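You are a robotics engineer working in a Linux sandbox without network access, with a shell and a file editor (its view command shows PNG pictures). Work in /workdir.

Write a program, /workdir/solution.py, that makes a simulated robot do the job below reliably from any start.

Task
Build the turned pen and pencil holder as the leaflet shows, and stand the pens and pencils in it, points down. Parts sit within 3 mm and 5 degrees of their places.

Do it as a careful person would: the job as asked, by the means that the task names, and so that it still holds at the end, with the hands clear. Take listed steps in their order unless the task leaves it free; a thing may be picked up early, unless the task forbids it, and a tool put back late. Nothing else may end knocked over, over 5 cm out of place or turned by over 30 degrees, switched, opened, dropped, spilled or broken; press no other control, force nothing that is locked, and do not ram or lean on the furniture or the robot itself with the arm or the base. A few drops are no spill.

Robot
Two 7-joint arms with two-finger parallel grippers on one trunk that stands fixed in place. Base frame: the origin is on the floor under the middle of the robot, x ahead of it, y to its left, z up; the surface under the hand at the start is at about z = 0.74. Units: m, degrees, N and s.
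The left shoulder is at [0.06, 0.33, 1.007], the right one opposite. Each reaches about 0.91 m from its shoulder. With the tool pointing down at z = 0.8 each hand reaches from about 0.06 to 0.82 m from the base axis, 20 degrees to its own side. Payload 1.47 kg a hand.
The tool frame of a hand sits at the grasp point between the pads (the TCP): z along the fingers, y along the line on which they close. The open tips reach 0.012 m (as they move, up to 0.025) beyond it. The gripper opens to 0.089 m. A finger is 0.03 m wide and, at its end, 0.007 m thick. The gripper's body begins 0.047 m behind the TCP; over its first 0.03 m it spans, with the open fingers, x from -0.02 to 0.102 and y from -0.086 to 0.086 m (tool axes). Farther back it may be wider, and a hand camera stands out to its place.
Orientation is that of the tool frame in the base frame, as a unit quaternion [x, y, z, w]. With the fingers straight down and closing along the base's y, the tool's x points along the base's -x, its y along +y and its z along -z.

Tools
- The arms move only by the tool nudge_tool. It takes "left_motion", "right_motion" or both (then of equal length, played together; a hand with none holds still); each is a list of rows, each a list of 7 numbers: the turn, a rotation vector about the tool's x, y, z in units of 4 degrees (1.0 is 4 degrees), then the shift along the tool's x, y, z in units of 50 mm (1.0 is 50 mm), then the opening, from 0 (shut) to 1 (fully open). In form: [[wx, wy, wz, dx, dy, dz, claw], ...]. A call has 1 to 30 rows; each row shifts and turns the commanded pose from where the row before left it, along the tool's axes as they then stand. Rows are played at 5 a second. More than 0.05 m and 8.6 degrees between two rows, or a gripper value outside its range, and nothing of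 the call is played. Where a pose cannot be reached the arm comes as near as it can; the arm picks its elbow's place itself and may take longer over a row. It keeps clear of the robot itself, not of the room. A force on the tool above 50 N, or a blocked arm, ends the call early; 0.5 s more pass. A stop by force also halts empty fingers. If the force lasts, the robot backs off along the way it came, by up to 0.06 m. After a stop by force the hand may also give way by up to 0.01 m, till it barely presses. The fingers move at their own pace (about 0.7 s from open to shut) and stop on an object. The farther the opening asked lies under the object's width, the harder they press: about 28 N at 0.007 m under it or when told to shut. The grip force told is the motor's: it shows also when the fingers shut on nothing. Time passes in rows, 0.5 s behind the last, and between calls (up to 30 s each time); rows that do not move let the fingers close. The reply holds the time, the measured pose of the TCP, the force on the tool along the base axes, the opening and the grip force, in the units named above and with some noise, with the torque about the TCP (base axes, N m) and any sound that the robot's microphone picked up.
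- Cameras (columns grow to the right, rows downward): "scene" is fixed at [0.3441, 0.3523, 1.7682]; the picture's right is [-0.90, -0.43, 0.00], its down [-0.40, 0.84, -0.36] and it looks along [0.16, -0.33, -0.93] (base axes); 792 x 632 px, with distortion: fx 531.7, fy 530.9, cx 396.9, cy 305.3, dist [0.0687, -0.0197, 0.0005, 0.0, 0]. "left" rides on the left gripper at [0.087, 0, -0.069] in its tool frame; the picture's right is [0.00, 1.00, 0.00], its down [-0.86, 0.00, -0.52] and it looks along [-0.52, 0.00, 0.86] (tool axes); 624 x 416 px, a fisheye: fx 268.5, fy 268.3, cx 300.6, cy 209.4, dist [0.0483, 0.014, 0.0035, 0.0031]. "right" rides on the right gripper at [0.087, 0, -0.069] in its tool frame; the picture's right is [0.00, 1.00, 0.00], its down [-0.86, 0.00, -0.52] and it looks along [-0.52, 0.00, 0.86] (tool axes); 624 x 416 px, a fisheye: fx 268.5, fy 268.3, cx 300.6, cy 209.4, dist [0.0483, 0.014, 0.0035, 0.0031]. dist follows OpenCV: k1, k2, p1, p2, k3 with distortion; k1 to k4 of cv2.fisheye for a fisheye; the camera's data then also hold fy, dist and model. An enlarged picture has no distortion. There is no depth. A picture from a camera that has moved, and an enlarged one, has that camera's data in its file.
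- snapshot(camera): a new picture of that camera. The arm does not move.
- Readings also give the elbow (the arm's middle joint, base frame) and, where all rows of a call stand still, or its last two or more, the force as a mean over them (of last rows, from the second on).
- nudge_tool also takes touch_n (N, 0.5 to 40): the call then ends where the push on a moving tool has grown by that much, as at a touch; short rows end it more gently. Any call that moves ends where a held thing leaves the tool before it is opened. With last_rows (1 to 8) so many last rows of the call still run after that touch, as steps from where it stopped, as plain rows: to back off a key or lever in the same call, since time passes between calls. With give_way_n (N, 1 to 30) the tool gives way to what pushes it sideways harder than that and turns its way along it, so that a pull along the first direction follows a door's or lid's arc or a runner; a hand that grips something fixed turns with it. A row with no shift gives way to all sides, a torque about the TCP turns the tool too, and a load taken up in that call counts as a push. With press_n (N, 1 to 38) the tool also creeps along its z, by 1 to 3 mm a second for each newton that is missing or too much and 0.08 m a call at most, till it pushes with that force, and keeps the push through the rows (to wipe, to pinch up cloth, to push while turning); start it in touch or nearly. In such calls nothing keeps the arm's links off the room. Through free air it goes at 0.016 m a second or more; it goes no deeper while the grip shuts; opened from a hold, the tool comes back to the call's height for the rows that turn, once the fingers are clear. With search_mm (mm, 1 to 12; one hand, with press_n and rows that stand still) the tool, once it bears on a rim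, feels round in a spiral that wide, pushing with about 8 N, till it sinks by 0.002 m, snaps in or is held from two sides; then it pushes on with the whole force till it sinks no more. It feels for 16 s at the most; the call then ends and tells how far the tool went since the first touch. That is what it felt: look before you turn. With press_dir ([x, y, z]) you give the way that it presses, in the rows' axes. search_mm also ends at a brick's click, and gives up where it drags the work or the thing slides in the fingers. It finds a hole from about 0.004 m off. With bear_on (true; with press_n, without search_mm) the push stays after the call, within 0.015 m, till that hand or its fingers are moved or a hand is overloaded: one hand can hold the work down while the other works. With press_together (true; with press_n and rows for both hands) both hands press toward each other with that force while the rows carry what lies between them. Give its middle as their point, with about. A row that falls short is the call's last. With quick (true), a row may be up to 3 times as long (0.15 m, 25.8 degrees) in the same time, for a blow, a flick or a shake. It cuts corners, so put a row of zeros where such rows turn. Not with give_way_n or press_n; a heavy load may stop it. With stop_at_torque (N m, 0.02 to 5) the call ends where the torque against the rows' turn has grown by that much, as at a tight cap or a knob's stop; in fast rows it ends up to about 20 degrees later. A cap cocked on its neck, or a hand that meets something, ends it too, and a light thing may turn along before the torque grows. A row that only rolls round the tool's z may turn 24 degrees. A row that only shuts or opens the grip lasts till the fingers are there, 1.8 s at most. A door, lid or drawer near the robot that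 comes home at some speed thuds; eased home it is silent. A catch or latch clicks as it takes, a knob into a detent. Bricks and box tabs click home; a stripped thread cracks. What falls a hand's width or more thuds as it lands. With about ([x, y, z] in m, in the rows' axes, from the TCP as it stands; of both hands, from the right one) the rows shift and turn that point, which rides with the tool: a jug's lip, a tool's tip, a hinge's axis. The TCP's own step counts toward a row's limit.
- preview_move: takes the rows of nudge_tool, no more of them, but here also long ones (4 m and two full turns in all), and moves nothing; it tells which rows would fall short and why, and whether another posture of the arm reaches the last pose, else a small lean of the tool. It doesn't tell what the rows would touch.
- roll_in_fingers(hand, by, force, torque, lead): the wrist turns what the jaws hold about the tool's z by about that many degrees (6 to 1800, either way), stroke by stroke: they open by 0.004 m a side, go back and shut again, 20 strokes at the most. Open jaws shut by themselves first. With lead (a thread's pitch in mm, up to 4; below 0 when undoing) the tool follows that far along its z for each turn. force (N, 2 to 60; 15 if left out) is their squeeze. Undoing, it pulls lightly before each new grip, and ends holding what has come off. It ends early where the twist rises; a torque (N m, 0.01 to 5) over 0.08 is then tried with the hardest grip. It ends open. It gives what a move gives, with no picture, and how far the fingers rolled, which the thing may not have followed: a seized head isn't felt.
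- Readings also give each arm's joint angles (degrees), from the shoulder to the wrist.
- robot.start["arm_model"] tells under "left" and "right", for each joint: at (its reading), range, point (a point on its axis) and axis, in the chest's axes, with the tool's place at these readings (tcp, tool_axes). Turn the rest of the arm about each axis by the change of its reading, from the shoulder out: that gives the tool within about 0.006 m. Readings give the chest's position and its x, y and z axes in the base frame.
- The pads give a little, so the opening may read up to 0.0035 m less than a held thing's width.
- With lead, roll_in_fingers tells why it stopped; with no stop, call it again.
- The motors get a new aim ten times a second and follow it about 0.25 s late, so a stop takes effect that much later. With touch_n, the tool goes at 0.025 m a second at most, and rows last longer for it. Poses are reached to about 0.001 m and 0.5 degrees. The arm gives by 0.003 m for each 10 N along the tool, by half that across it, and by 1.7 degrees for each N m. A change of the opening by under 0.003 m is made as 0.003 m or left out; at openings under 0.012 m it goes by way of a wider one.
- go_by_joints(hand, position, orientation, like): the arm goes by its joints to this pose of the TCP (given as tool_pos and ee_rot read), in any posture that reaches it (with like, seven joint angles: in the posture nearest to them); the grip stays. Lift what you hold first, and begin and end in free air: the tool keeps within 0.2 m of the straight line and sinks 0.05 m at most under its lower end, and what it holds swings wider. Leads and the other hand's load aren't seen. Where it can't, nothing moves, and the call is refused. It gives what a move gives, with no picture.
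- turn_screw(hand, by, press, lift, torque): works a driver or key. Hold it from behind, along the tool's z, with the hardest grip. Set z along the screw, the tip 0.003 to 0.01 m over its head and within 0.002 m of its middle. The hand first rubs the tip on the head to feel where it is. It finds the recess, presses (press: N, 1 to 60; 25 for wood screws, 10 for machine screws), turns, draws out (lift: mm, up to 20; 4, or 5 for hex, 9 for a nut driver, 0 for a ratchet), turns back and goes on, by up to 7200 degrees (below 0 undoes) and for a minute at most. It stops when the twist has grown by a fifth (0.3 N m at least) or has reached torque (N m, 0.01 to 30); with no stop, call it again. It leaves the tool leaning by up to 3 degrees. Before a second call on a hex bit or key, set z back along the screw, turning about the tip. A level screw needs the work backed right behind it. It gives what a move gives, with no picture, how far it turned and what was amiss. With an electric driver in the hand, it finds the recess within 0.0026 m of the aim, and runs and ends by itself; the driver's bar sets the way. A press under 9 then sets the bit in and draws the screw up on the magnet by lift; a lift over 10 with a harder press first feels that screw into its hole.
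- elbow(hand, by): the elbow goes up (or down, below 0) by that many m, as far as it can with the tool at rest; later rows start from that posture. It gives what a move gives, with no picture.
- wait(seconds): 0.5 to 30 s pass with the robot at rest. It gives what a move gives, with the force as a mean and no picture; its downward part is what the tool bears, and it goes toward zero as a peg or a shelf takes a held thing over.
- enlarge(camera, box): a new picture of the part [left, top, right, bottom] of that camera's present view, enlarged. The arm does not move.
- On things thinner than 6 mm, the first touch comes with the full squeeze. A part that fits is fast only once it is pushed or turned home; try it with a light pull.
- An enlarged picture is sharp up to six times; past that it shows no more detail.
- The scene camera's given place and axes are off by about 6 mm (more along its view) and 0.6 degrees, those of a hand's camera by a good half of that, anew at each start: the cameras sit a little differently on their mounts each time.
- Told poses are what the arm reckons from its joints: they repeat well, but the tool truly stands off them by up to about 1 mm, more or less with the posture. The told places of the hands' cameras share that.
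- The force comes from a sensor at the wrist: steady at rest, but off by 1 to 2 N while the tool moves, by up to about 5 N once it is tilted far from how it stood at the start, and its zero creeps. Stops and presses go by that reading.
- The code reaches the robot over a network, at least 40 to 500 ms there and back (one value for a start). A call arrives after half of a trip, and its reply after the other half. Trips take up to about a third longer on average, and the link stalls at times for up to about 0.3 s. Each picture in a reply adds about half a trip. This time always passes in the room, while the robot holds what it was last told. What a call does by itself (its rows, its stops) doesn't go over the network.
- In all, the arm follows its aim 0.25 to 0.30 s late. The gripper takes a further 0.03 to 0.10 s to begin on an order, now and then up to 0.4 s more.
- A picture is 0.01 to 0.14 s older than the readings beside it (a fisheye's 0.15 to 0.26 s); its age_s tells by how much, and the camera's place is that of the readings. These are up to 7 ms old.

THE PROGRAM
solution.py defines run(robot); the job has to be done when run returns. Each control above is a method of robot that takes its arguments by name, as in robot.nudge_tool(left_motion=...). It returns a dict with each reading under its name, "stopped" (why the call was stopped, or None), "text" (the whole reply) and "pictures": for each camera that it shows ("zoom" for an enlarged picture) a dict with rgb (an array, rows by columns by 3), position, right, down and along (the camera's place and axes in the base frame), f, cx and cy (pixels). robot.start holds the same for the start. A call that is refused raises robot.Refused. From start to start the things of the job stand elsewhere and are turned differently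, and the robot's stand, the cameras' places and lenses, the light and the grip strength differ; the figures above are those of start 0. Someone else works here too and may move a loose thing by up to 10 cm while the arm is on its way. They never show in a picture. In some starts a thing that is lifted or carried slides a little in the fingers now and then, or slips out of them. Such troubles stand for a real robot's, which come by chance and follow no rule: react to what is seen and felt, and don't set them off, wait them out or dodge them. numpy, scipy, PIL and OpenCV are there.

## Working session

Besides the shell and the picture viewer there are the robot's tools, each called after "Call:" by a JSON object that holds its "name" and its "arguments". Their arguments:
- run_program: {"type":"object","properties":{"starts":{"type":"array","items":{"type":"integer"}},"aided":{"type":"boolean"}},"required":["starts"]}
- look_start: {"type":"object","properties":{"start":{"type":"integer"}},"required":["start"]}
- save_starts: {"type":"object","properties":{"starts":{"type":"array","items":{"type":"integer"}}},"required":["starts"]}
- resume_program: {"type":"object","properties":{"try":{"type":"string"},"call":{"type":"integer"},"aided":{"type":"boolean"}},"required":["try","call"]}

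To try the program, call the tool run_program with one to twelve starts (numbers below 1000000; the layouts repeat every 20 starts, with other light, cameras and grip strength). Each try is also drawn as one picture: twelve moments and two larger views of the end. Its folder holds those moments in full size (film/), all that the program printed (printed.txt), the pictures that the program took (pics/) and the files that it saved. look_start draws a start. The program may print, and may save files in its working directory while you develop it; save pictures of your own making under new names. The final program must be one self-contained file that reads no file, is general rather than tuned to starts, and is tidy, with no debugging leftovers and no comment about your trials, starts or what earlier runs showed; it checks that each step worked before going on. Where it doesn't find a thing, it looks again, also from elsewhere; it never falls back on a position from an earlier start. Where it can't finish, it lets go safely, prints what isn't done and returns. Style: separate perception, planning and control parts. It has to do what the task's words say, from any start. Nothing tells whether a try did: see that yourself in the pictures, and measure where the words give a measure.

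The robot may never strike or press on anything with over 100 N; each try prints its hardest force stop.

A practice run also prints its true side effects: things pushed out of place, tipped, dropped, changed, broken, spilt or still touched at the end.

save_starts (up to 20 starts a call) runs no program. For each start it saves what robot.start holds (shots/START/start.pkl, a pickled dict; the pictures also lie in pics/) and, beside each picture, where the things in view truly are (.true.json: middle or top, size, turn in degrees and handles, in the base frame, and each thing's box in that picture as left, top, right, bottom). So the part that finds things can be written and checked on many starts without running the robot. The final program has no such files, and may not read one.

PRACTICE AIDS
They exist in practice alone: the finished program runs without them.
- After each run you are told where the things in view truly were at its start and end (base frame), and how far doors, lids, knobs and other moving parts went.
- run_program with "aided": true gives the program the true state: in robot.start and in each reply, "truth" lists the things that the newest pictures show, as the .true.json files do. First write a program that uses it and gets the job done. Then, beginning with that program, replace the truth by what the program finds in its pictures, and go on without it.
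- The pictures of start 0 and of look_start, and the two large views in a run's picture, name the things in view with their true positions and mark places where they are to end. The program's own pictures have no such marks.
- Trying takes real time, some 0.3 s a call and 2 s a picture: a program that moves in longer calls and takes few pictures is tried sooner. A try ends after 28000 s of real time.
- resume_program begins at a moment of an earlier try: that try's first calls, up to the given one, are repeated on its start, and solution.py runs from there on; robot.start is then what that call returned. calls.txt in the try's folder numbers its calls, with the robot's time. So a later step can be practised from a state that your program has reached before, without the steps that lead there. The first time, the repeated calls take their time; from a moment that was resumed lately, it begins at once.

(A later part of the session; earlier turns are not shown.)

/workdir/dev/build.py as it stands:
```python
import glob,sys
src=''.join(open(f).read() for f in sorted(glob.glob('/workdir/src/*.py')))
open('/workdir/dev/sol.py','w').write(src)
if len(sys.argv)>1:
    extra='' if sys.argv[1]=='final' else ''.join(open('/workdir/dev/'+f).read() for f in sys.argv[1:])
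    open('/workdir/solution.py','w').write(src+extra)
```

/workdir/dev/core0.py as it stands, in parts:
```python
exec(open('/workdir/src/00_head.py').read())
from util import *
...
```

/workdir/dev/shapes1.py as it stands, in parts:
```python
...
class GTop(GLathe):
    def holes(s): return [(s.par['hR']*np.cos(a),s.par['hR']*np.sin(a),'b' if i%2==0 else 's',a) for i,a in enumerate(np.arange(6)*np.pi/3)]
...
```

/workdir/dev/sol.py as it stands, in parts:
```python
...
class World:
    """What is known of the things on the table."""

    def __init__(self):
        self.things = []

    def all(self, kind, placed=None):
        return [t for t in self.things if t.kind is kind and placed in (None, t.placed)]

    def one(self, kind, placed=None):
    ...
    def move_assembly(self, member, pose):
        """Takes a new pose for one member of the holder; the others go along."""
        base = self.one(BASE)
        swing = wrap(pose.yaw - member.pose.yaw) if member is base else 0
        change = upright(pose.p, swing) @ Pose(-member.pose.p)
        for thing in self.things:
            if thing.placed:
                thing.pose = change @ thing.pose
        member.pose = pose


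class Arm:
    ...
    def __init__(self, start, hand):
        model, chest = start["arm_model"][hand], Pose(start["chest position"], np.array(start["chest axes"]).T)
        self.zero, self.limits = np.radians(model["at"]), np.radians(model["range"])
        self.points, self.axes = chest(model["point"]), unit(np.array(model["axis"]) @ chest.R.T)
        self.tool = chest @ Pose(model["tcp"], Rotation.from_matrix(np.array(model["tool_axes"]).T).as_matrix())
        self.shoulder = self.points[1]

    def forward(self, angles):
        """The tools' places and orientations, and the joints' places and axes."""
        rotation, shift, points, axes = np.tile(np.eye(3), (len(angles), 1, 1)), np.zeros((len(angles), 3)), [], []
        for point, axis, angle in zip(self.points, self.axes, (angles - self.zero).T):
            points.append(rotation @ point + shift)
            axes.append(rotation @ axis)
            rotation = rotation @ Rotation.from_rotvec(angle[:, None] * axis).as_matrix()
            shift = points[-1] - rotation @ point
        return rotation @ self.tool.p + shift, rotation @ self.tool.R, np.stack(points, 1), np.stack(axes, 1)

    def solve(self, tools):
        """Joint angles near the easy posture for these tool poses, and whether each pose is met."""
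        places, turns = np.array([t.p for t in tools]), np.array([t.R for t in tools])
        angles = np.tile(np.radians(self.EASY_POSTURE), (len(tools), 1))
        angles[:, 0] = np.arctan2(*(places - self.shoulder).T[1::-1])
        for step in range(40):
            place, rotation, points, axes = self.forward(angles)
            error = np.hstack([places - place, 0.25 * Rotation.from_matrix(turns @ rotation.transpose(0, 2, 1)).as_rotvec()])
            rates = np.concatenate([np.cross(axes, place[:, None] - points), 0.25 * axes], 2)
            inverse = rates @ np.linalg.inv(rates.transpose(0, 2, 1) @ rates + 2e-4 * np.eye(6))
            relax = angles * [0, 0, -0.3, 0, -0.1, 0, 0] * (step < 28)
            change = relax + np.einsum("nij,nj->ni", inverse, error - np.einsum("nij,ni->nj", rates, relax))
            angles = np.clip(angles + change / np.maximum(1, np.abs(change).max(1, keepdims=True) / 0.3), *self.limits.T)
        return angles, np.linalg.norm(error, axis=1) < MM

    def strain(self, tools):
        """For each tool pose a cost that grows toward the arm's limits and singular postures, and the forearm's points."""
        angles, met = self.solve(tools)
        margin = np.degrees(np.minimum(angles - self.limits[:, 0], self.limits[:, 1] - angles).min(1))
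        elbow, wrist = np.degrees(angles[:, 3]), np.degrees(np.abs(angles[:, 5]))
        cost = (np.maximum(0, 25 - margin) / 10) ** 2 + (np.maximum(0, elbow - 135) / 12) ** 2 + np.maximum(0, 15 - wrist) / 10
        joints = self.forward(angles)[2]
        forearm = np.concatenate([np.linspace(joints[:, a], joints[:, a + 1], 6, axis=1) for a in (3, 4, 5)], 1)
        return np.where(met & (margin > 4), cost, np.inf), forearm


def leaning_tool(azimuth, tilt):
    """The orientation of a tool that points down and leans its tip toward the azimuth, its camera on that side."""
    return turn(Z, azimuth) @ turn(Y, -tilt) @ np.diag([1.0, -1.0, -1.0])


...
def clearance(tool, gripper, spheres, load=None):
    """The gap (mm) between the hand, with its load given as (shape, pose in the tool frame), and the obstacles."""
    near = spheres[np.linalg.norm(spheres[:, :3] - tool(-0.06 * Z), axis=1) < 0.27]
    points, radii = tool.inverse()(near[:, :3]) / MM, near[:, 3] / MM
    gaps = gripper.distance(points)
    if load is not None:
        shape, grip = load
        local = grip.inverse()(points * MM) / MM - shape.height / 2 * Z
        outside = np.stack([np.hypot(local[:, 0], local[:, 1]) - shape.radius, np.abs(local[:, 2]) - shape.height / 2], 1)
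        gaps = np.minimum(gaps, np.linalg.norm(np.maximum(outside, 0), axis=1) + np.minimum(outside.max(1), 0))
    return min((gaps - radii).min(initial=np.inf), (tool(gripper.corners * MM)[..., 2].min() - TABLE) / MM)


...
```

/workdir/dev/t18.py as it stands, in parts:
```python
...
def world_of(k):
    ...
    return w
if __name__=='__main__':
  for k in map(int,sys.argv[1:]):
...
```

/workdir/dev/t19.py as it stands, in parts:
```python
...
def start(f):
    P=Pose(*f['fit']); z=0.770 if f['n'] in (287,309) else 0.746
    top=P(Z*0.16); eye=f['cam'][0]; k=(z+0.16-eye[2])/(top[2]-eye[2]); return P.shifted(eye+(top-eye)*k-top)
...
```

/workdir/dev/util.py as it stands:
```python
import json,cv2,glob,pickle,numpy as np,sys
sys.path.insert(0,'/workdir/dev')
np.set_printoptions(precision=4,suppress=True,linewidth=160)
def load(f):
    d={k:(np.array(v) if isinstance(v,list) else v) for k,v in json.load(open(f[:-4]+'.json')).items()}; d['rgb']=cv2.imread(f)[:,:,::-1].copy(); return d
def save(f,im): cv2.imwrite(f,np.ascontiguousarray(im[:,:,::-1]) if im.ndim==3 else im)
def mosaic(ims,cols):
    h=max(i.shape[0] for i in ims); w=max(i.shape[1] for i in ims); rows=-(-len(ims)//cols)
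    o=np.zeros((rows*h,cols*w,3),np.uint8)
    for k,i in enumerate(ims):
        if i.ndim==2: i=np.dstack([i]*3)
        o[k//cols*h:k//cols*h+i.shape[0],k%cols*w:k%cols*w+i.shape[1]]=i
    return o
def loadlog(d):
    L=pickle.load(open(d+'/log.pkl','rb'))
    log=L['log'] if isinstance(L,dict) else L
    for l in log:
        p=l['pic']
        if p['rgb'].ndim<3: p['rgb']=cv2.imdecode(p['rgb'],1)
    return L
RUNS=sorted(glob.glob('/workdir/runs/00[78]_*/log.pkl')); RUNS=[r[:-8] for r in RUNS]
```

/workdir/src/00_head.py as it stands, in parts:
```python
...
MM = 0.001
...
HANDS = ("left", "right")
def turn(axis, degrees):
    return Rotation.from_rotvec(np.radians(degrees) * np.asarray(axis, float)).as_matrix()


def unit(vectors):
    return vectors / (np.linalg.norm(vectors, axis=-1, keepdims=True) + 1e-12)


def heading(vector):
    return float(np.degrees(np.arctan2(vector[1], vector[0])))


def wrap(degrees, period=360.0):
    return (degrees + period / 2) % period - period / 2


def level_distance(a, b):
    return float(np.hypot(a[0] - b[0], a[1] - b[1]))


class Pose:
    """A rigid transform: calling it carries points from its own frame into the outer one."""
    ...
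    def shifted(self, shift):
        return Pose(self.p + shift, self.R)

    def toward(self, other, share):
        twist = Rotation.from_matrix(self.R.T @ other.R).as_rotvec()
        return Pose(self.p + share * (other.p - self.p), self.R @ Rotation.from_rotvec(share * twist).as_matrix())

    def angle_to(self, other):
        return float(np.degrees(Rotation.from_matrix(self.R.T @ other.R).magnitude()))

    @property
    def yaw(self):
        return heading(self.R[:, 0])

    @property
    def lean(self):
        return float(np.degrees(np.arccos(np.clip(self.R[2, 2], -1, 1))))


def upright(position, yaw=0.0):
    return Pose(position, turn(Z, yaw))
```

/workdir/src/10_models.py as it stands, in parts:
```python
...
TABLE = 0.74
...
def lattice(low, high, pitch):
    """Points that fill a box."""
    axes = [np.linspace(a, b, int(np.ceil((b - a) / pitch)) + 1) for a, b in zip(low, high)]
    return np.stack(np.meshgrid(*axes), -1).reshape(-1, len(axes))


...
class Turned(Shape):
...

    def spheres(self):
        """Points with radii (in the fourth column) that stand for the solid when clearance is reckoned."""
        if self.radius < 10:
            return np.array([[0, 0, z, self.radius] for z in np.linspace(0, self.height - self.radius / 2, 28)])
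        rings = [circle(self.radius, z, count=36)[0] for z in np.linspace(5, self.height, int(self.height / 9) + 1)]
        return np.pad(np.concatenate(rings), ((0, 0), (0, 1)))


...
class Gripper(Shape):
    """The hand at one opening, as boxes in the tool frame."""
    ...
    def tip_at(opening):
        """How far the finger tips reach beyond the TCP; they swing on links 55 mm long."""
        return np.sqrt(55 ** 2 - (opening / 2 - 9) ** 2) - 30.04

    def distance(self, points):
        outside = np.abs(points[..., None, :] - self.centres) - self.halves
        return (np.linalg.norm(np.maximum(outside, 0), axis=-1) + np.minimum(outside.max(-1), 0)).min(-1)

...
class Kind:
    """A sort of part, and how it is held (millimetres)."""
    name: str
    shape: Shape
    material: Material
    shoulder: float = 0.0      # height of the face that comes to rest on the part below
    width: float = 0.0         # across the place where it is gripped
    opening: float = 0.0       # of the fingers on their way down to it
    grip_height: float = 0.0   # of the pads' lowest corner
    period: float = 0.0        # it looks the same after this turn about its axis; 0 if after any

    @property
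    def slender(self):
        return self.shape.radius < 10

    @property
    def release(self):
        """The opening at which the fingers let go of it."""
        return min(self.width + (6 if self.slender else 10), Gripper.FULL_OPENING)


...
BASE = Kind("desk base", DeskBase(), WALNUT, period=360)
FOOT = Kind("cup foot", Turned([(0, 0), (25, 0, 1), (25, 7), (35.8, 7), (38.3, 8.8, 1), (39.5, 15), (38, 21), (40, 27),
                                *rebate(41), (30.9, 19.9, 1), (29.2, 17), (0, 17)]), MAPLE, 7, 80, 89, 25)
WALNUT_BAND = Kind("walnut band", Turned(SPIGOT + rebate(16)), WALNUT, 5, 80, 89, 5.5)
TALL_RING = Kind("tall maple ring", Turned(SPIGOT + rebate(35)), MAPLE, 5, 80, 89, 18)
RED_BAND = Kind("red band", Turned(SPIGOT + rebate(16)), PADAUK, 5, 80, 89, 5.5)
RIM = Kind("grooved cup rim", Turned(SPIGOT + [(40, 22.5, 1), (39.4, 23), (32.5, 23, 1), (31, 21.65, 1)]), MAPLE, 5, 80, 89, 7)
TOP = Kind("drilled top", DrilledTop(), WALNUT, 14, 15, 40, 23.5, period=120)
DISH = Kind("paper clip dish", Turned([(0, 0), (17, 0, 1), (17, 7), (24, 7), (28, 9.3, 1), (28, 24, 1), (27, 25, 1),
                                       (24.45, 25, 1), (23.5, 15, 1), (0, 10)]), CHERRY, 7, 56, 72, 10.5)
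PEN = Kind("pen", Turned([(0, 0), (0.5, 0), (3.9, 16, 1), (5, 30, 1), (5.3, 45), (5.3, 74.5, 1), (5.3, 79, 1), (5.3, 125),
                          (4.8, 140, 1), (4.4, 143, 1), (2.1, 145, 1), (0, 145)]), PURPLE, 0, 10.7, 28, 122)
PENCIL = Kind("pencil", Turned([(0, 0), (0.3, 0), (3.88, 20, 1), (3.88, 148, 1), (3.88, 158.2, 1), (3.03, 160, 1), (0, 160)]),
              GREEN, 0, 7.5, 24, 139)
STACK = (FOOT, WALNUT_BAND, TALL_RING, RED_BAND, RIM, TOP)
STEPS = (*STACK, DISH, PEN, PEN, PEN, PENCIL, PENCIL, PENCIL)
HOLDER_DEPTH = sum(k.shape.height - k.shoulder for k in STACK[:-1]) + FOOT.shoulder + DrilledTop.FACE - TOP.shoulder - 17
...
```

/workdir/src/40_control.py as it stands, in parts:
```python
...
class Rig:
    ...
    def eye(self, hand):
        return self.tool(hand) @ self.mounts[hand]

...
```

View /workdir/start0/pics/000_scene.png

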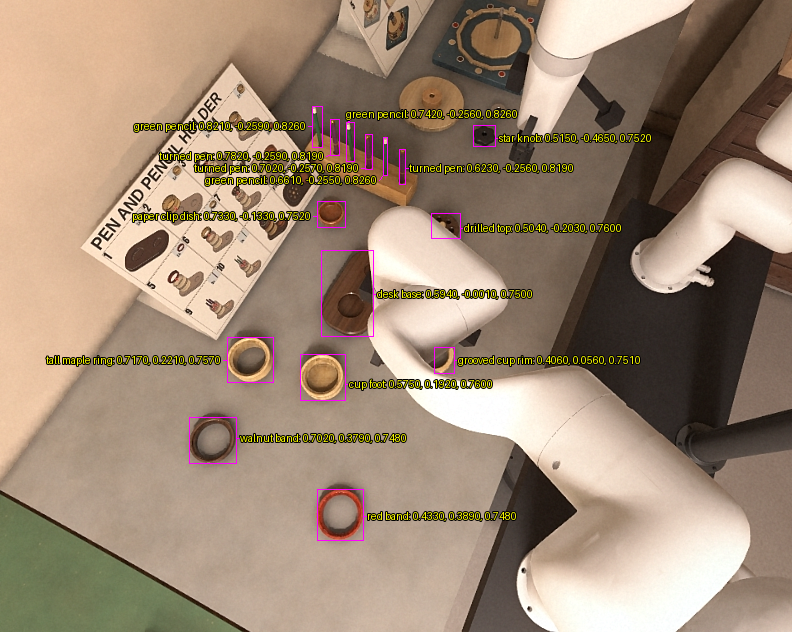

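```bash
cd /workdir && cp -r src dev/src_v1 && python3 - <<'E'
import re
p='src/00_head.py'; s=open(p).read()
s=s.replace('''    @property
    def yaw(self):''','''    def aimed(self, axis):
        """This pose, swung the shortest way so that its z lies along the axis."""
        swing = np.cross(self.R[:, 2], axis)
        return Pose(self.p, turn(unit(swing), np.degrees(np.arctan2(np.linalg.norm(swing), self.R[:, 2] @ axis))) @ self.R)

    @property
    def yaw(self):''')
s=s.replace('''def upright(position, yaw=0.0):
    return Pose(position, turn(Z, yaw))
''','''def upright(position, yaw=0.0):
    return Pose(position, turn(Z, yaw))


def tipped(shape, middle, azimuth, lean):
    """The pose of a shape with its middle at this place, leaning so that its underside faces the azimuth."""
    rotation = turn(Z, azimuth) @ turn(Y, -lean)
    return Pose(middle - rotation @ shape.middle * MM, rotation)
''')
open(p,'w').write(s)
p='src/10_models.py'; s=open(p).read()
s=s.replace('''    width: float = 0.0         # across the place where it is gripped
    opening: float = 0.0       # of the fingers on their way down to it
    grip_height: float = 0.0   # of the pads' lowest corner
''','''    width: float = 0.0         # across the place where it is gripped when it stands
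    grip_height: float = 0.0   # of the pads' lowest corner, then
    girth: float = 0.0         # height of the place where it is gripped when it has fallen over
''')
s=s.replace('''
    @property
    def release(self):
        """The opening at which the fingers let go of it."""
        return min(self.width + (6 if self.slender else 10), Gripper.FULL_OPENING)
''','')
s=s.replace("MAPLE, 7, 80, 89, 25)","MAPLE, 7, 80, 25, 30)").replace("WALNUT, 5, 80, 89, 5.5)","WALNUT, 5, 80, 5.5, 10)").replace("MAPLE, 5, 80, 89, 18)","MAPLE, 5, 80, 18, 20)")
s=s.replace("PADAUK, 5, 80, 89, 5.5)","PADAUK, 5, 80, 5.5, 10)").replace("MAPLE, 5, 80, 89, 7)","MAPLE, 5, 80, 7, 14)").replace("WALNUT, 14, 15, 40, 23.5, period=120)","WALNUT, 13.5, 15, 23.5, 15, period=120)")
s=s.replace("[(0, 0), (17, 0, 1), (17, 7), (24, 7), (28, 9.3, 1)","[(0, 0), (17, 0, 1), (17, 5), (22, 5), (28, 9.3, 1)").replace("CHERRY, 7, 56, 72, 10.5)","CHERRY, 5, 56, 9.5, 16)")
s=s.replace("PURPLE, 0, 10.7, 28, 122)","PURPLE, 0, 10.7, 122, 132)").replace("GREEN, 0, 7.5, 24, 139)","GREEN, 0, 7.5, 139, 144)")
s=s.replace('''    def spheres(self):
        """Points with radii''','''    def depth(self, pose):
        """How far the solid reaches below its origin at this pose."""
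        return (self.profile @ [np.sin(np.radians(pose.lean)), -pose.R[2, 2]]).max() * MM

    def spheres(self):
        """Points with radii''')
open(p,'w').write(s)
E
cat > src/30_planning.py <<'E'


# ======================================================================================================================
# Planning
# ======================================================================================================================

HOVER = 0.05   # from this far over a station the hand looks before it goes down


@dataclass(eq=False)
class Thing:
    kind: Kind
    pose: Pose
    placed: bool = False

    @property
    def middle(self):
        return self.pose(self.kind.shape.middle * MM)


class World:
    """What is known of the things on the table."""

    def __init__(self):
        self.things = []

    def all(self, kind, placed=None):
        return [t for t in self.things if t.kind is kind and placed in (None, t.placed)]

    def one(self, kind, placed=None):
        return next(iter(self.all(kind, placed)), None)

    def missing(self):
        return [kind for kind in (BASE, *dict.fromkeys(STEPS)) if len(self.all(kind)) < max(STEPS.count(kind), 1)]

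    def undone(self):
        return [kind for step, kind in enumerate(STEPS) if STEPS[:step].count(kind) >= len(self.all(kind, placed=True))]

    def solids(self, *without):
        return [(t.kind.shape, t.pose) for t in self.things if t not in without]

    def spheres(self, *without):
        found = [np.c_[pose(shape.spheres()[:, :3] * MM), shape.spheres()[:, 3] * MM] for shape, pose in self.solids(*without)]
        return np.concatenate([np.zeros((0, 4)), *found])

    def support(self, kind):
        """The thing that a part of this kind is set into, if it is in place."""
        below = TOP if kind.slender else BASE if kind in (FOOT, DISH) else STACK[STACK.index(kind) - 1]
        return self.one(below, placed=True)

    def seats(self, kind):
        """The free places where a part of this kind belongs, by the present pose of its support."""
        support, base = self.support(kind), self.one(BASE)
        if kind.slender:
            mouths = [support.pose(np.array([*centre, TOP.shape.FACE]) * MM) for centre, _ in TOP.shape.holes[kind is PENCIL::2]]
            return [upright(mouth - Z * HOLDER_DEPTH * MM) for mouth in mouths
                    if all(level_distance(mouth, t.middle) > 0.015 for t in self.all(kind, placed=True))]
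        along = {FOOT: BASE.shape.BIG[0], DISH: BASE.shape.SMALL[0]}.get(kind, 0)
        return [upright(support.pose(np.array([along, 0, support.kind.shape.height]) * MM) - Z * kind.shoulder * MM, base.pose.yaw)]

    def nearest_seat(self, kind, pose):
        """The seat next to this pose, turned like it as far as the part's symmetry allows."""
        seat = min(self.seats(kind), key=lambda seat: level_distance(seat.p, pose.p))
        return upright(seat.p, pose.yaw - (wrap(pose.yaw - seat.yaw, kind.period) if kind.period else 0))

    def is_seated(self, thing):
        kind, pose = thing.kind, thing.pose
        if self.support(kind) is None or not self.seats(kind):
            return False
        seat = self.nearest_seat(kind, pose)
        if kind.slender:
            at_mouth = pose(Z * HOLDER_DEPTH * MM)
            return level_distance(at_mouth, seat.p) < 5 * MM and abs(pose.p[2] - seat.p[2]) < 6 * MM and pose.lean < 8
        return np.linalg.norm(pose.p - seat.p) < 2.5 * MM and pose.angle_to(seat) < (3.5 if kind.period else 2.5)

    def move_assembly(self, member, pose):
        """Takes a new pose for one member of the holder; the others go along."""
        swing = wrap(pose.yaw - member.pose.yaw) if member.kind is BASE else 0
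        change = upright(pose.p, swing) @ Pose(-member.pose.p)
        for thing in self.things:
            if thing.placed:
                thing.pose = change @ thing.pose
        member.pose = pose

    def free_spots(self, thing):
        """Places on the table with room for the thing and the hand, the handiest first."""
        spots = np.pad(lattice((0.40, -0.20), (0.66, 0.36), 0.025), ((0, 0), (0, 1)), constant_values=TABLE)
        room = np.linalg.norm(spots[:, None, :2] - self.spheres(thing)[:, :2], axis=2).min(1) - thing.kind.shape.extent * MM
        order = np.argsort(np.linalg.norm(spots[:, :2] - (0.5, 0), axis=1) - 4 * np.minimum(room, 0.08))
        chosen = []
        for spot in spots[order][room[order] > 0.015]:
            if all(level_distance(spot, other) > 0.09 for other in chosen):
                chosen.append(spot)
        return chosen[:4]


class Arm:
    """An arm's kinematics, for many poses at once. Joint angles are in radians."""
    EASY_POSTURE = np.radians((0, 0, 0, 120, 0, 40, 0))

    def __init__(self, start, hand):
        model, chest = start["arm_model"][hand], Pose(start["chest position"], np.array(start["chest axes"]).T)
        self.zero, self.limits = np.radians(model["at"]), np.radians(model["range"])
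        self.points, self.axes = chest(model["point"]), unit(np.array(model["axis"]) @ chest.R.T)
        self.tool = chest @ Pose(model["tcp"], Rotation.from_matrix(np.array(model["tool_axes"]).T).as_matrix())
        self.shoulder = self.points[1]

    def forward(self, angles):
        """The tools' places and orientations, and the joints' places and axes."""
        rotation, shift, points, axes = np.tile(np.eye(3), (len(angles), 1, 1)), np.zeros((len(angles), 3)), [], []
        for point, axis, angle in zip(self.points, self.axes, (angles - self.zero).T):
            points.append(rotation @ point + shift)
            axes.append(rotation @ axis)
            rotation = rotation @ Rotation.from_rotvec(angle[:, None] * axis).as_matrix()
            shift = points[-1] - rotation @ point
        return rotation @ self.tool.p + shift, rotation @ self.tool.R, np.stack(points, 1), np.stack(axes, 1)

    def tools(self, angles):
        return [Pose(place, rotation) for place, rotation in zip(*self.forward(angles)[:2])]

    def easy_postures(self, places, turns):
        """Postures that face these places, with the last joint rolled to suit the orientations."""
        angles = np.tile(self.EASY_POSTURE, (len(places), 1))
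        angles[:, 0] = np.arctan2(*(places - self.shoulder).T[1::-1])
        _, rotation, _, axes = self.forward(angles)
        rest = rotation.transpose(0, 2, 1) @ turns
        roll = np.arctan2(rest[:, 1, 0] - rest[:, 0, 1], rest[:, 0, 0] + rest[:, 1, 1])
        angles[:, 6] = roll * np.sign((axes[:, 6] * rotation[:, :, 2]).sum(1))
        return angles

    def solve(self, tools, near=None):
        """Joint angles for these tool poses near the given or the easy postures, and whether each pose is met."""
        places, turns = np.array([t.p for t in tools]), np.array([t.R for t in tools])
        angles = near = self.easy_postures(places, turns) if near is None else near
        for step in range(40):
            place, rotation, points, axes = self.forward(angles)
            error = np.hstack([places - place, 0.25 * Rotation.from_matrix(turns @ rotation.transpose(0, 2, 1)).as_rotvec()])
            rates = np.concatenate([np.cross(axes, place[:, None] - points), 0.25 * axes], 2)
            inverse = rates @ np.linalg.inv(rates.transpose(0, 2, 1) @ rates + 2e-4 * np.eye(6))
            relax = (near - angles) * [0, 0, 0.3, 0, 0.1, 0, 0] * (step < 28)
            change = relax + np.einsum("nij,nj->ni", inverse, error - np.einsum("nij,ni->nj", rates, relax))
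            angles = np.clip(angles + change / np.maximum(1, np.abs(change).max(1, keepdims=True) / 0.3), *self.limits.T)
        return angles, np.linalg.norm(error, axis=1) < MM

    def strain(self, tools):
        """For each tool pose a cost that grows toward the arm's limits and singular postures, and the forearm's points."""
        angles, met = self.solve(tools)
        margin = np.degrees(np.minimum(angles - self.limits[:, 0], self.limits[:, 1] - angles).min(1))
        elbow, wrist = np.degrees(angles[:, 3]), np.degrees(np.abs(angles[:, 5]))
        cost = (np.maximum(0, 25 - margin) / 10) ** 2 + (np.maximum(0, elbow - 135) / 12) ** 2 + np.maximum(0, 15 - wrist) / 5
        joints = self.forward(angles)[2]
        forearm = np.concatenate([np.linspace(joints[:, a], joints[:, a + 1], 6, axis=1) for a in (3, 4, 5)], 1)
        return np.where(met & (margin > 4), cost, np.inf), forearm


# ---- Grips -----------------------------------------------------------------------------------------------------------

@dataclass
class Grip:
    """A way to hold a part: its pose in the tool frame, its width between the pads (mm) and how awkward that is."""
    pose: Pose
    width: float
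    cost: float = 0.0

    @property
    def opening(self):
        """Of the fingers on their way down to the part."""
        return min(self.width + 18, Gripper.FULL_OPENING)

    @property
    def release(self):
        """The opening at which the fingers let go of it."""
        return min(self.width + (6 if self.width < 12 else 10), Gripper.FULL_OPENING)


def leaning_tool(azimuth, tilt):
    """The orientation of a tool that points down and leans its tip toward the azimuth, its camera on that side."""
    return turn(Z, azimuth) @ turn(Y, -tilt) @ np.diag([1.0, -1.0, -1.0])


def pinch(part, width, height, tilt, cost):
    """The grip on a part at this pose in which the tilted pads pinch the z axis from this height (mm) up."""
    orientation, side, slope = leaning_tool(0, tilt), np.copysign(1, tilt), np.radians(abs(tilt))
    short_of_axis = min(Gripper.HALF_PAD * np.cos(slope), 3 / max(np.tan(slope), 0.01))
    corner = orientation @ [-side * Gripper.HALF_PAD, 0, Gripper.tip_at(width)]
    tool = Pose((np.array([-side * short_of_axis, 0, height]) - corner) * MM, orientation)
    return Grip(tool.inverse() @ part, width, cost)


def grips_for(thing, to_seat):
    """The grips that suit the way the thing stands or lies, either to set it on its seat or to move it first."""
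    kind, shape, lean = thing.kind, thing.kind.shape, thing.pose.lean
    if lean < 40:
        tilts = range(10, 36, 5) if kind.slender else range(-20 if kind is DISH else 5, 60, 5)
        yaws = np.arange(0, kind.period, 12) if kind.period else (0,)
        return [pinch(upright((0, 0, 0), yaw), kind.width, kind.grip_height, tilt, ((tilt - 20) / 15) ** 2)
                for tilt in tilts for yaw in yaws]
    if kind.slender:
        tilts, best, along = (range(30, 56, 5), 45, kind.girth) if to_seat else (range(-30, 46, 15), 0, shape.height / 2)
        lying = Pose(np.array([along, 0, shape.radius]) * MM, turn(Y, -90))
        return [pinch(lying, kind.width, 2, tilt, ((tilt - best) / 15) ** 2) for tilt in tilts]
    if to_seat:
        return []
    if lean < 130:
        on_edge = Pose(np.array([kind.girth, 0, 0]) * MM, turn(Y, -90))
        return [pinch(on_edge, 2 * shape.radius, -7, tilt, 0) for tilt in (30, 35, 40, 45, 50, 55)]
    upturned = Pose(Z * shape.height * MM, turn(Y, 180))
    return [pinch(upturned, 2 * shape.radius, max(shape.height - kind.girth - 9, 2), tilt, 0) for tilt in (45, 50, 55, 60)]


def attitudes(kind, pose):
    """The poses in which a part looks as it does at this one."""
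    return [pose @ upright((0, 0, 0), yaw) for yaw in np.arange(0, 360, kind.period or 10)]


def resting_poses(thing, spot):
    """Poses at this spot from which the thing is easier to take. One that is upside down is left to fall upright."""
    shape, lean = thing.kind.shape, thing.pose.lean
    lean = 90 if thing.kind.slender else 0 if lean < 130 else 75
    azimuths = range(-30, 31, 10) if thing.kind.slender else range(0, 360, 10)
    poses = [tipped(shape, spot, azimuth, lean) for azimuth in azimuths]
    return [pose.shifted(Z * (TABLE + shape.depth(pose) - pose.p[2])) for pose in poses]


# ---- Stations and routes ---------------------------------------------------------------------------------------------

def clearance(tool, gripper, spheres, load=None):
    """The gap (mm) between the hand, with its load given as (shape, pose in the tool frame), and the obstacles."""
    near = spheres[np.linalg.norm(spheres[:, :3] - tool(-0.06 * Z), axis=1) < 0.27]
    points, radii = tool.inverse()(near[:, :3]) / MM, near[:, 3] / MM
    gaps = gripper.distance(points)
    if load is not None:
        shape, grip = load
        local = grip.inverse()(points * MM) / MM - shape.height / 2 * Z
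        outside = np.stack([np.hypot(local[:, 0], local[:, 1]) - shape.radius, np.abs(local[:, 2]) - shape.height / 2], 1)
        gaps = np.minimum(gaps, np.linalg.norm(np.maximum(outside, 0), axis=1) + np.minimum(outside.max(1), 0))
    heights = (tool(gripper.corners * MM)[..., 2].min(1) - TABLE) / MM
    return min((gaps - radii).min(initial=np.inf), heights[2:].min(), heights[:2].min() + 7)


@dataclass
class Station:
    """A tool pose at which a part is taken or set down, reached from above."""
    tool: Pose
    cost: float


@dataclass
class Plan:
    cost: float
    hand: str
    grip: Grip
    station: Station
    targets: list
    to_seat: bool


class Planner:
    FOREARM_RADIUS = 0.06
    CARRY_GAP = 15.0
    LOWEST_CARRY = 0.055   # clears any loose part on the table, also one that has been moved meanwhile
    DETOUR_COST = 7.0

    def __init__(self, start, world):
        self.arms, self.world = {hand: Arm(start, hand) for hand in HANDS}, world

    def stations(self, hand, thing, grips, poses, rise, opening, beside=()):
        """For each grip, the best station with the thing at one of these poses; None if there is none.

        The arm must also reach the pose rise higher. Contact with the things listed in beside is expected."""
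        arm, options, best = self.arms[hand], [], [None] * len(grips)
        lowest = min(pose.p[2] for pose in poses)
        for (index, grip), pose in itertools.product(enumerate(grips), poses):
            tool = pose @ grip.pose.inverse()
            swing = np.radians(heading(np.cross(Z, tool.R[:, 1])) - heading(pose.p - arm.shoulder))
            if tool.lean > 105 and abs(tool.R[2, 1]) < 0.5:
                options.append((index, tool, 3.5 * (1 - np.cos(swing)) + (tool.R[2, 1] / 0.15) ** 2 + (pose.p[2] - lowest) / 0.008))
        if not options:
            return best
        low, forearms = arm.strain([tool for _, tool, _ in options])
        high, _ = arm.strain([tool.shifted(Z * rise) for _, tool, _ in options])
        spheres, gripper = self.world.spheres(thing, *beside), Gripper(opening)
        for k in np.argsort(np.maximum(low, high) + [option[2] for option in options]):
            index, tool, cost = options[k]
            cost += max(low[k], high[k])
            if not np.isfinite(cost) or (best[index] and best[index].cost <= cost):
                continue
            gap = min(clearance(tool.shifted(Z * up), gripper, spheres) for up in (0, 0.02, 0.05))
            forearm_gap = (np.linalg.norm(forearms[k][:, None] - spheres[::3, :3], axis=2)).min(initial=np.inf)
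            cost += (max(0, 9 - gap) / 3.5) ** 2
            if gap > 1.5 and forearm_gap > self.FOREARM_RADIUS and (best[index] is None or cost < best[index].cost):
                best[index] = Station(tool, cost)
        return best

    def rise(self, thing, pose):
        """How far a thing at this pose must be lifted to be clear of all that stands round it."""
        shape, spheres = thing.kind.shape, self.world.spheres(thing)
        reach = shape.radius if pose.lean < 40 else shape.extent
        close = np.linalg.norm(spheres[:, :2] - pose(shape.middle * MM)[:2], axis=1) < (reach + 25) * MM
        return (spheres[close, 2] + spheres[close, 3]).max(initial=TABLE) + self.CARRY_GAP * MM - pose.p[2] + shape.depth(pose)

    def settings(self, hand, thing, grips, targets):
        """For each grip, the best station for setting the thing down at one of the targets."""
        beside = [self.world.support(thing.kind)] if thing.kind in STACK[1:] else []
        rise = max(self.rise(thing, targets[0]) + 0.01, HOVER)
        return self.stations(hand, thing, grips, targets, rise, grips[0].release, beside)

    def seat_targets(self, kind):
        """The poses at which a part may be let go on its seat. Pens may be left to slide the last bit."""
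        lifts = (2, 11, 20, 29) if kind.slender else (0,)
        return [pose.shifted(Z * lift * MM) for lift in lifts for seat in self.world.seats(kind) for pose in attitudes(kind, seat)]

    def transfer(self, thing, targets, to_seat):
        """The best plan for taking the thing to one of the targets, or None."""
        kind, grips, plans = thing.kind, grips_for(thing, to_seat), []
        beside = [self.world.support(kind)] if kind in STACK[1:] and thing.pose.p[2] > TABLE + 0.03 else []
        for hand in HANDS if grips else ():
            shoulder = self.arms[hand].shoulder
            if max(level_distance(p, shoulder) for p in (thing.middle, targets[0].p)) > 0.97:
                continue
            across = max(0, -np.sign(shoulder[1]) * thing.middle[1] - 0.1) / 0.1
            rise = max(self.rise(thing, thing.pose), self.LOWEST_CARRY + 0.015)
            takes = self.stations(hand, thing, grips, attitudes(kind, thing.pose), rise, grips[0].opening, beside)
            usable = [(grip, take) for grip, take in zip(grips, takes) if take]
            sets = self.settings(hand, thing, [grip for grip, _ in usable], targets) if usable else []
            plans += [Plan(grip.cost + take.cost + put.cost + across ** 2, hand, grip, take, targets, to_seat)
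                      for (grip, take), put in zip(usable, sets) if put]
        return min(plans, key=lambda plan: plan.cost, default=None)

    def plan(self, thing):
        """Takes the thing straight to its seat, or first to a handier place where that is much easier. None if stuck."""
        direct = self.transfer(thing, self.seat_targets(thing.kind), True)
        if direct and (direct.cost < self.DETOUR_COST or (thing.kind.slender and thing.pose.lean < 40)):
            return direct
        for spot in self.world.free_spots(thing):
            detour = self.transfer(thing, resting_poses(thing, spot), False)
            if detour and (direct is None or detour.cost + 3 < direct.cost):
                return detour
        return direct

    def clear_heights(self, poses, opening, thing, grip):
        """Heights for the tool along these poses that rise only once, and only as far as the things on the way demand."""
        spheres, gripper = self.world.spheres(thing), Gripper(opening)
        load, gap = ((thing.kind.shape, grip.pose), self.CARRY_GAP) if thing else (None, 2 * self.CARRY_GAP)
        heights = []
        for pose, z in zip(poses, np.linspace(poses[0].p[2], poses[-1].p[2], len(poses))):
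            pose = Pose([*pose.p[:2], z], pose.R)
            lowest = pose(gripper.corners * MM)[..., 2].min()
            if thing:
                lowest = min(lowest, (pose @ grip.pose).p[2] - thing.kind.shape.depth(pose @ grip.pose))
            pose = pose.shifted(Z * max(TABLE + self.LOWEST_CARRY - lowest, 0))
            while clearance(pose, gripper, spheres, load) < gap and pose.p[2] < 1.3:
                pose = pose.shifted(Z * 0.006)
            heights.append(pose.p[2])
        heights = np.minimum(np.maximum.accumulate(heights), np.maximum.accumulate(heights[::-1])[::-1])
        return [heights[max(k - 1, 0):k + 2].max() for k in range(len(poses))]

    def route(self, hand, posture, goal, opening, thing=None, grip=None):
        """Legs, as (tool pose, posture), that lead from the present posture to the goal over the things on the way."""
        arm = self.arms[hand]
        final = arm.solve([goal])[0][0]
        sweep = np.linspace(posture, final, int(np.abs(final - posture).max() / np.radians(2)) + 2)
        poses = arm.tools(sweep)
        raised = [Pose([*pose.p[:2], z], pose.R) for pose, z in zip(poses, self.clear_heights(poses, opening, thing, grip))]
        up, down = ([a.toward(b, share) for share in np.linspace(0, 1, 8)] for a, b in [(poses[0], raised[0]), (raised[-1], goal)])
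        postures = arm.solve(up + raised + down, np.concatenate([[posture] * 8, sweep, [final] * 8]))[0]
        ends, longest = [0], np.radians(12 if thing else 25)
        for k in range(2, len(postures)):
            between, chord = postures[ends[-1]:k] - postures[ends[-1]], postures[k] - postures[ends[-1]]
            bend = np.linalg.norm(between - np.outer(between @ unit(chord), unit(chord)), axis=1).max()
            if bend > np.radians(0.6 if thing else 1.5) or np.abs(chord).max() > longest:
                ends.append(k - 1)
        return [*zip(arm.tools(postures)[:-1], postures[:-1]), (goal, postures[-1])], ends
E
python3 - <<'E'
p='/workdir/src/30_planning.py'; s=open(p).read()
s=s.replace('''        return [*zip(arm.tools(postures)[:-1], postures[:-1]), (goal, postures[-1])], ends
''','''        tools = arm.tools(postures)
        return [(tools[k], postures[k]) for k in ends[1:]] + [(goal, postures[-1])]
''')
open(p,'w').write(s)
p='/workdir/dev/t18.py'; s=open(p).read()
s=s[:s.index("if __name__")]+'''def show(r): return 'None' if r is None else '%s%s%.0f/%.1f'%('' if r.to_seat else 'DET',r.hand[0],180-r.station.tool.lean,r.cost)
if __name__=='__main__':
  for k in map(int,sys.argv[1:]):
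    s=pickle.load(open(f'shots/{k}/start.pkl','rb')); w=world_of(k); P=Planner(s,w); out=[]; t0=time.time()
    for kind in STEPS:
        th=min(w.all(kind,False),key=lambda t:t.pose.p[0])
        for _ in range(3):
            r=P.plan(th); out.append('%s:'%kind.name[:3]+show(r))
            if r is None: break
            st=P.settings(r.hand,th,[r.grip],r.targets)[0]; th.pose=st.tool@r.grip.pose
            if r.to_seat:
                seat=w.nearest_seat(kind,th.pose)
                if kind.slender: out[-1]+='+%.0f'%((th.pose.p[2]-seat.p[2])/MM)
                th.pose,th.placed=seat,True; break
    print(k,*out,'%.0fs'%(time.time()-t0),flush=True)
'''
open(p,'w').write(s)
E
mv src/40_control.py dev/40_old.py; python3 dev/build.py; (python3 dev/t18.py 0 4 6 12 > dev/o1.txt 2>&1 & python3 dev/t18.py 14 16 18 19 > dev/o2.txt 2>&1; wait); cat dev/o1.txt dev/o2.txt
```

```text
0 cup:l15/0.1 wal:l20/0.0 tal:l20/0.0 red:l5/3.2 gro:r10/0.5 dri:r20/1.2 pap:r20/0.3 pen:r20/0.0+2 pen:r20/0.0+2 pen:r15/0.3+2 pen:r20/1.1+11 pen:r20/1.2+11 pen:r20/1.2+11 19s
4 cup:r15/0.4 wal:l20/0.1 tal:r20/0.1 red:l15/0.4 gro:l20/0.1 dri:l15/0.6 pap:r5/4.6 pen:r20/0.0+2 pen:r20/0.1+2 pen:r20/0.2+2 pen:r20/1.2+11 pen:r20/1.3+11 pen:r20/1.3+11 20s
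6 cup:l10/0.5 wal:l20/0.0 tal:r20/0.2 red:l10/0.4 gro:l20/0.0 dri:l20/0.9 pap:l5/5.5 pen:r15/0.5+2 pen:r25/0.3+2 pen:r25/0.8+2 pen:l20/1.8+11 pen:r25/1.4+11 pen:r25/1.8+11 23s
12 cup:r15/1.6 wal:l15/0.1 tal:r20/0.3 red:l5/1.5 gro:l15/0.1 dri:r20/0.2 pap:l5/4.1 pen:r15/0.2+2 pen:r25/0.3+2 pen:r20/0.6+2 pen:r20/1.5+11 pen:r20/1.6+11 pen:r20/1.7+11 23s
14 cup:l15/0.1 wal:l20/0.0 tal:r20/0.6 red:r20/5.5 gro:l20/0.0 dri:l20/0.1 pap:None pen:r20/0.0+2 pen:r25/0.1+2 pen:r30/0.5+2 pen:r25/1.3+11 pen:l25/1.4+11 pen:r30/1.6+11 22s
16 cup:l10/0.8 wal:l15/0.1 tal:l20/0.0 red:l5/3.2 gro:l20/0.0 dri:l25/0.5 pap:r30/4.6 pen:r10/1.0+2 pen:r20/0.5+2 pen:r15/0.7+2 pen:l20/1.8+11 pen:r25/1.5+11 pen:r20/1.7+11 23s
18 cup:r15/0.4 wal:l15/0.1 tal:l15/0.1 red:l5/1.7 gro:l20/0.0 dri:r20/0.3 pap:r20/5.1 pen:r15/0.3+2 pen:r20/0.0+2 pen:r20/0.2+2 pen:r20/1.1+11 pen:r20/1.2+11 pen:r20/1.3+11 21s
19 cup:r20/0.0 wal:l10/0.7 tal:l5/3.2 red:l10/0.6 gro:l15/0.5 dri:r20/0.2 pap:r10/5.7 pen:l15/0.2+2 pen:r20/0.1+2 pen:r15/0.2+2 pen:r20/1.2+11 pen:l20/1.3+11 pen:r20/1.4+11 20s
```

```bash
cd /workdir && cat > dev/t20.py <<'E'
from t18 import *
k=int(sys.argv[1])
s=pickle.load(open(f'shots/{k}/start.pkl','rb')); w=world_of(k); P=Planner(s,w)
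for kind in STACK:
    th=w.one(kind); th.pose,th.placed=w.seats(kind)[0],True
for t in w.things: print(t.kind.name,t.pose.p,round(t.pose.yaw))
th=w.one(DISH); g=grips_for(th,True)
print(w.seats(DISH)[0].p, w.free_spots(th))
for hand in HANDS:
    print(hand,'take',[st and round(st.cost,1) for st in P.stations(hand,th,g,attitudes(DISH,th.pose),0.07,g[0].opening)])
    print(hand,'set',[st and round(st.cost,1) for st in P.settings(hand,th,g,P.seat_targets(DISH))])
E
python3 dev/t20.py 14; ls shots/14/pics
```

```text
desk base [0.62 0.15 0.74] -90
cup foot [0.62  0.188 0.753] -90
walnut band [0.62  0.188 0.789] -90
tall maple ring [0.62  0.188 0.8  ] -90
red band [0.62  0.188 0.83 ] -90
grooved cup rim [0.62  0.188 0.841] -90
drilled top [0.62   0.188  0.8505] -90
paper clip dish [ 0.889 -0.079  0.74 ] 57
pen [ 0.565 -0.172  0.746] 110
pencil [ 0.601 -0.157  0.746] 110
pen [ 0.638 -0.144  0.746] 110
pencil [ 0.676 -0.128  0.746] 110
pen [ 0.714 -0.116  0.746] 110
pencil [ 0.751 -0.102  0.746] 110
rack [ 0.6575 -0.1365  0.74  ] 21
[0.62  0.098 0.755] [array([ 0.4945, -0.0052,  0.74  ]), array([ 0.4   , -0.0052,  0.74  ]), array([0.4473, 0.0922, 0.74  ]), array([ 0.4236, -0.1026,  0.74  ])]
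left take [None, None, None, None, None, None, None, None, None, None, None, None, None, None, None, None]
left set [np.float64(0.5), np.float64(0.4), np.float64(0.8), np.float64(2.4), None, None, np.float64(4.8), np.float64(2.4), np.float64(2.2), np.float64(2.1), np.float64(2.2), np.float64(2.2), np.float64(1.6), np.float64(1.3), np.float64(1.2), np.float64(1.2)]
right take [None, None, None, None, None, None, None, None, None, None, None, None, None, None, None, None]
right set [np.float64(4.3), np.float64(4.4), np.float64(4.2), np.float64(5.9), None, None, np.float64(2.4), np.float64(0.5), np.float64(0.2), np.float64(0.2), np.float64(0.5), np.float64(1.2), np.float64(1.5), np.float64(1.5), np.float64(1.0), np.float64(0.0)]
000_left.json
000_left.png
000_left.true.json
000_right.json
000_right.png
000_right.true.json
000_scene.json
000_scene.png
000_scene.true.json
```

```bash
cd /workdir && cat > dev/t21.py <<'E'
from t18 import *
k=14
s=pickle.load(open(f'shots/{k}/start.pkl','rb')); w=world_of(k); P=Planner(s,w)
for kind in STACK:
    th=w.one(kind); th.pose,th.placed=w.seats(kind)[0],True
th=w.one(DISH); arm=P.arms['right']; sp=w.spheres(th)
print(np.degrees(arm.limits).T)
azs=range(0,56,5)
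print('    ',*['%11d'%a for a in azs])
for tilt in range(30,70,5):
    g=pinch(Pose(),56,9.5,tilt,0)
    tools=[upright(th.pose.p,az)@g.pose.inverse() for az in azs]
    q,met=arm.solve(tools); got=arm.tools(q)
    print('%4d'%tilt,*['%4.0f/%3.0f/%2.0f'%(clearance(t,Gripper(68),sp),np.degrees(a[3]),np.linalg.norm(t.p-u.p)/MM) for t,a,u in zip(tools,q,got)])
E
python3 dev/t21.py; python3 - <<'E'
import cv2
im=cv2.imread('/workdir/shots/14/pics/000_scene.png')[60:420,120:560]
cv2.imwrite('/workdir/dev/a.png',cv2.resize(im,None,fx=1.8,fy=1.8,interpolation=cv2.INTER_CUBIC))
E
```

```text
[[-175. -116. -175.   -3. -175.  -95. -175.]
 [ 175.  118.  175.  181.  175.  178.  175.]]
               0           5          10          15          20          25          30          35          40          45          50          55
  30   12/ 27/29   13/ 27/27   13/ 27/26   13/ 28/25   11/ 28/25    9/ 27/26   11/ 27/28   11/ 27/30   15/ 27/32   19/ 26/35   19/ 26/39   19/ 25/42
  35   -5/ 29/18   -4/ 29/16   -3/ 29/15   -4/ 30/14   -5/ 30/14   -4/ 29/15    4/ 29/16    3/ 29/19   13/ 28/22   19/ 28/26   19/ 27/30   19/ 27/35
  40  -19/ 29/ 7  -21/ 23/ 4  -21/ 23/ 2  -21/ 23/ 1  -16/ 23/ 2   -4/ 23/ 2   -5/ 25/ 4    2/ 30/ 8   13/ 30/13   19/ 30/17   19/ 29/22   19/ 28/28
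  45  -19/ 33/ 0  -31/ 38/ 0  -33/ 40/ 0  -28/ 41/ 0  -16/ 41/ 0   -9/ 40/ 0   -9/ 37/ 0    2/ 31/ 0   12/ 23/ 2   16/ 29/ 8   12/ 30/15   15/ 29/21
  50  -19/ 43/ 0  -28/ 46/ 0  -28/ 47/ 0  -28/ 48/ 0  -18/ 48/ 0  -14/ 47/ 0   -9/ 45/ 0    2/ 42/ 0   10/ 36/ 0    9/ 21/ 0    7/ 28/ 7   10/ 32/16
  55  -19/ 48/ 0  -22/ 50/ 0  -37/ 51/ 0  -34/ 52/ 0  -18/ 52/ 0  -20/ 51/ 0   -9/ 50/ 0    2/ 47/ 0    2/ 42/ 0    2/ 36/ 0    1/ 22/ 1    9/ 31/11
  60  -23/ 52/ 0  -22/ 53/ 0  -37/ 53/ 0  -34/ 53/ 0  -24/ 53/ 0  -20/ 53/ 0   -9/ 53/ 0   -5/ 51/ 0   -5/ 45/ 0   -7/ 40/ 0    1/ 32/ 0    8/ 20/ 4
  65  -28/ 53/ 0  -27/ 51/ 0  -35/ 50/ 0  -34/ 52/ 0  -29/ 51/ 0  -20/ 50/ 0  -14/ 52/ 0  -13/ 53/ 0  -15/ 49/ 0   -8/ 42/ 0    1/ 35/ 0    2/ 21/ 2
```

View /workdir/dev/a.png

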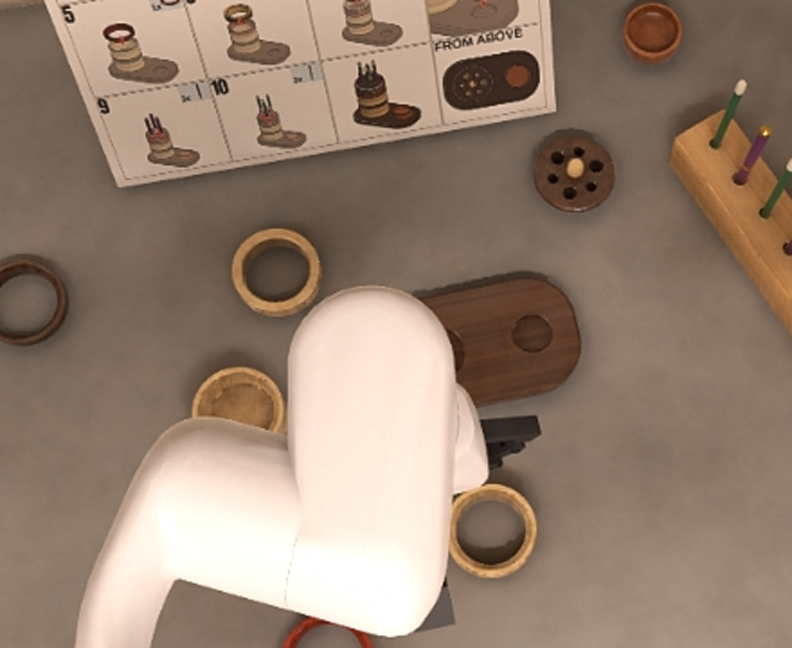

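```bash
cd /workdir && cat >> dev/t21.py <<'E'
for tilt,az in [(50,37),(50,40),(50,43),(55,40)]:
    g=pinch(Pose(),56,9.5,tilt,0); t=upright(th.pose.p,az)@g.pose.inverse()
    for up in (0,.02,.05,.07):
        tt=t.shifted(Z*up); c,f=arm.strain([tt]); d=np.linalg.norm(f[0][:,None]-sp[:,:3],axis=2).min(1)
        print(tilt,az,up,c,round(clearance(tt,Gripper(74),sp),1),d.min().round(3),d.argmin(),np.degrees(arm.solve([tt])[0]).round())
print(tt.inverse()(arm.forward(arm.solve([tt])[0])[2][0])/MM)
E
python3 dev/t21.py | tail -23
```

```text
50 37 0 [0.] 6.3 0.034 4 [[ 10.  81.  16.  40.  27.  17. -55.]]
50 37 0.02 [0.] 6.8 0.042 13 [[  9.  77.  16.  43.  27.  17. -54.]]
50 37 0.05 [0.] 6.8 0.057 13 [[  9.  73.  15.  47.  26.  17. -52.]]
50 37 0.07 [0.] 6.8 0.071 16 [[  9.  70.  15.  49.  26.  18. -51.]]
50 40 0 [0.] 10.3 0.04 4 [[ 10.  82.  16.  36.  30.  21. -59.]]
50 40 0.02 [0.] 13.2 0.049 10 [[  9.  79.  16.  40.  30.  20. -58.]]
50 40 0.05 [0.] 13.2 0.065 13 [[  9.  74.  15.  44.  29.  21. -57.]]
50 40 0.07 [0.] 13.2 0.077 16 [[  8.  71.  15.  46.  29.  22. -55.]]
50 43 0 [0.] 8.6 0.047 4 [[ 10.  85.  14.  31.  32.  26. -62.]]
50 43 0.02 [0.] 12.0 0.058 5 [[  9.  80.  15.  36.  32.  25. -62.]]
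50 43 0.05 [0.] 12.0 0.073 13 [[  8.  75.  15.  41.  31.  25. -60.]]
50 43 0.07 [0.] 12.3 0.083 16 [[  8.  73.  14.  43.  31.  26. -59.]]
55 40 0 [0.1344] 1.6 0.037 4 [[  7.  81.  23.  42.  38.  14. -72.]]
55 40 0.02 [0.1809] 9.3 0.044 5 [[  6.  77.  23.  46.  37.  14. -71.]]
55 40 0.05 [0.0868] 9.3 0.056 13 [[  6.  73.  22.  49.  37.  15. -69.]]
55 40 0.07 [0.] 9.0 0.07 13 [[  6.  70.  21.  51.  36.  15. -67.]]
[[-317.927  -340.515  -736.6931]
 [-317.927  -340.515  -736.6931]
 [-106.1433 -184.8149 -607.1422]
 [-129.9751 -191.0607 -560.7661]
 [ -29.449   -70.0807 -246.7893]
 [ -29.449   -70.0807 -246.7893]
 [   0.015    -0.015  -149.8   ]]
```

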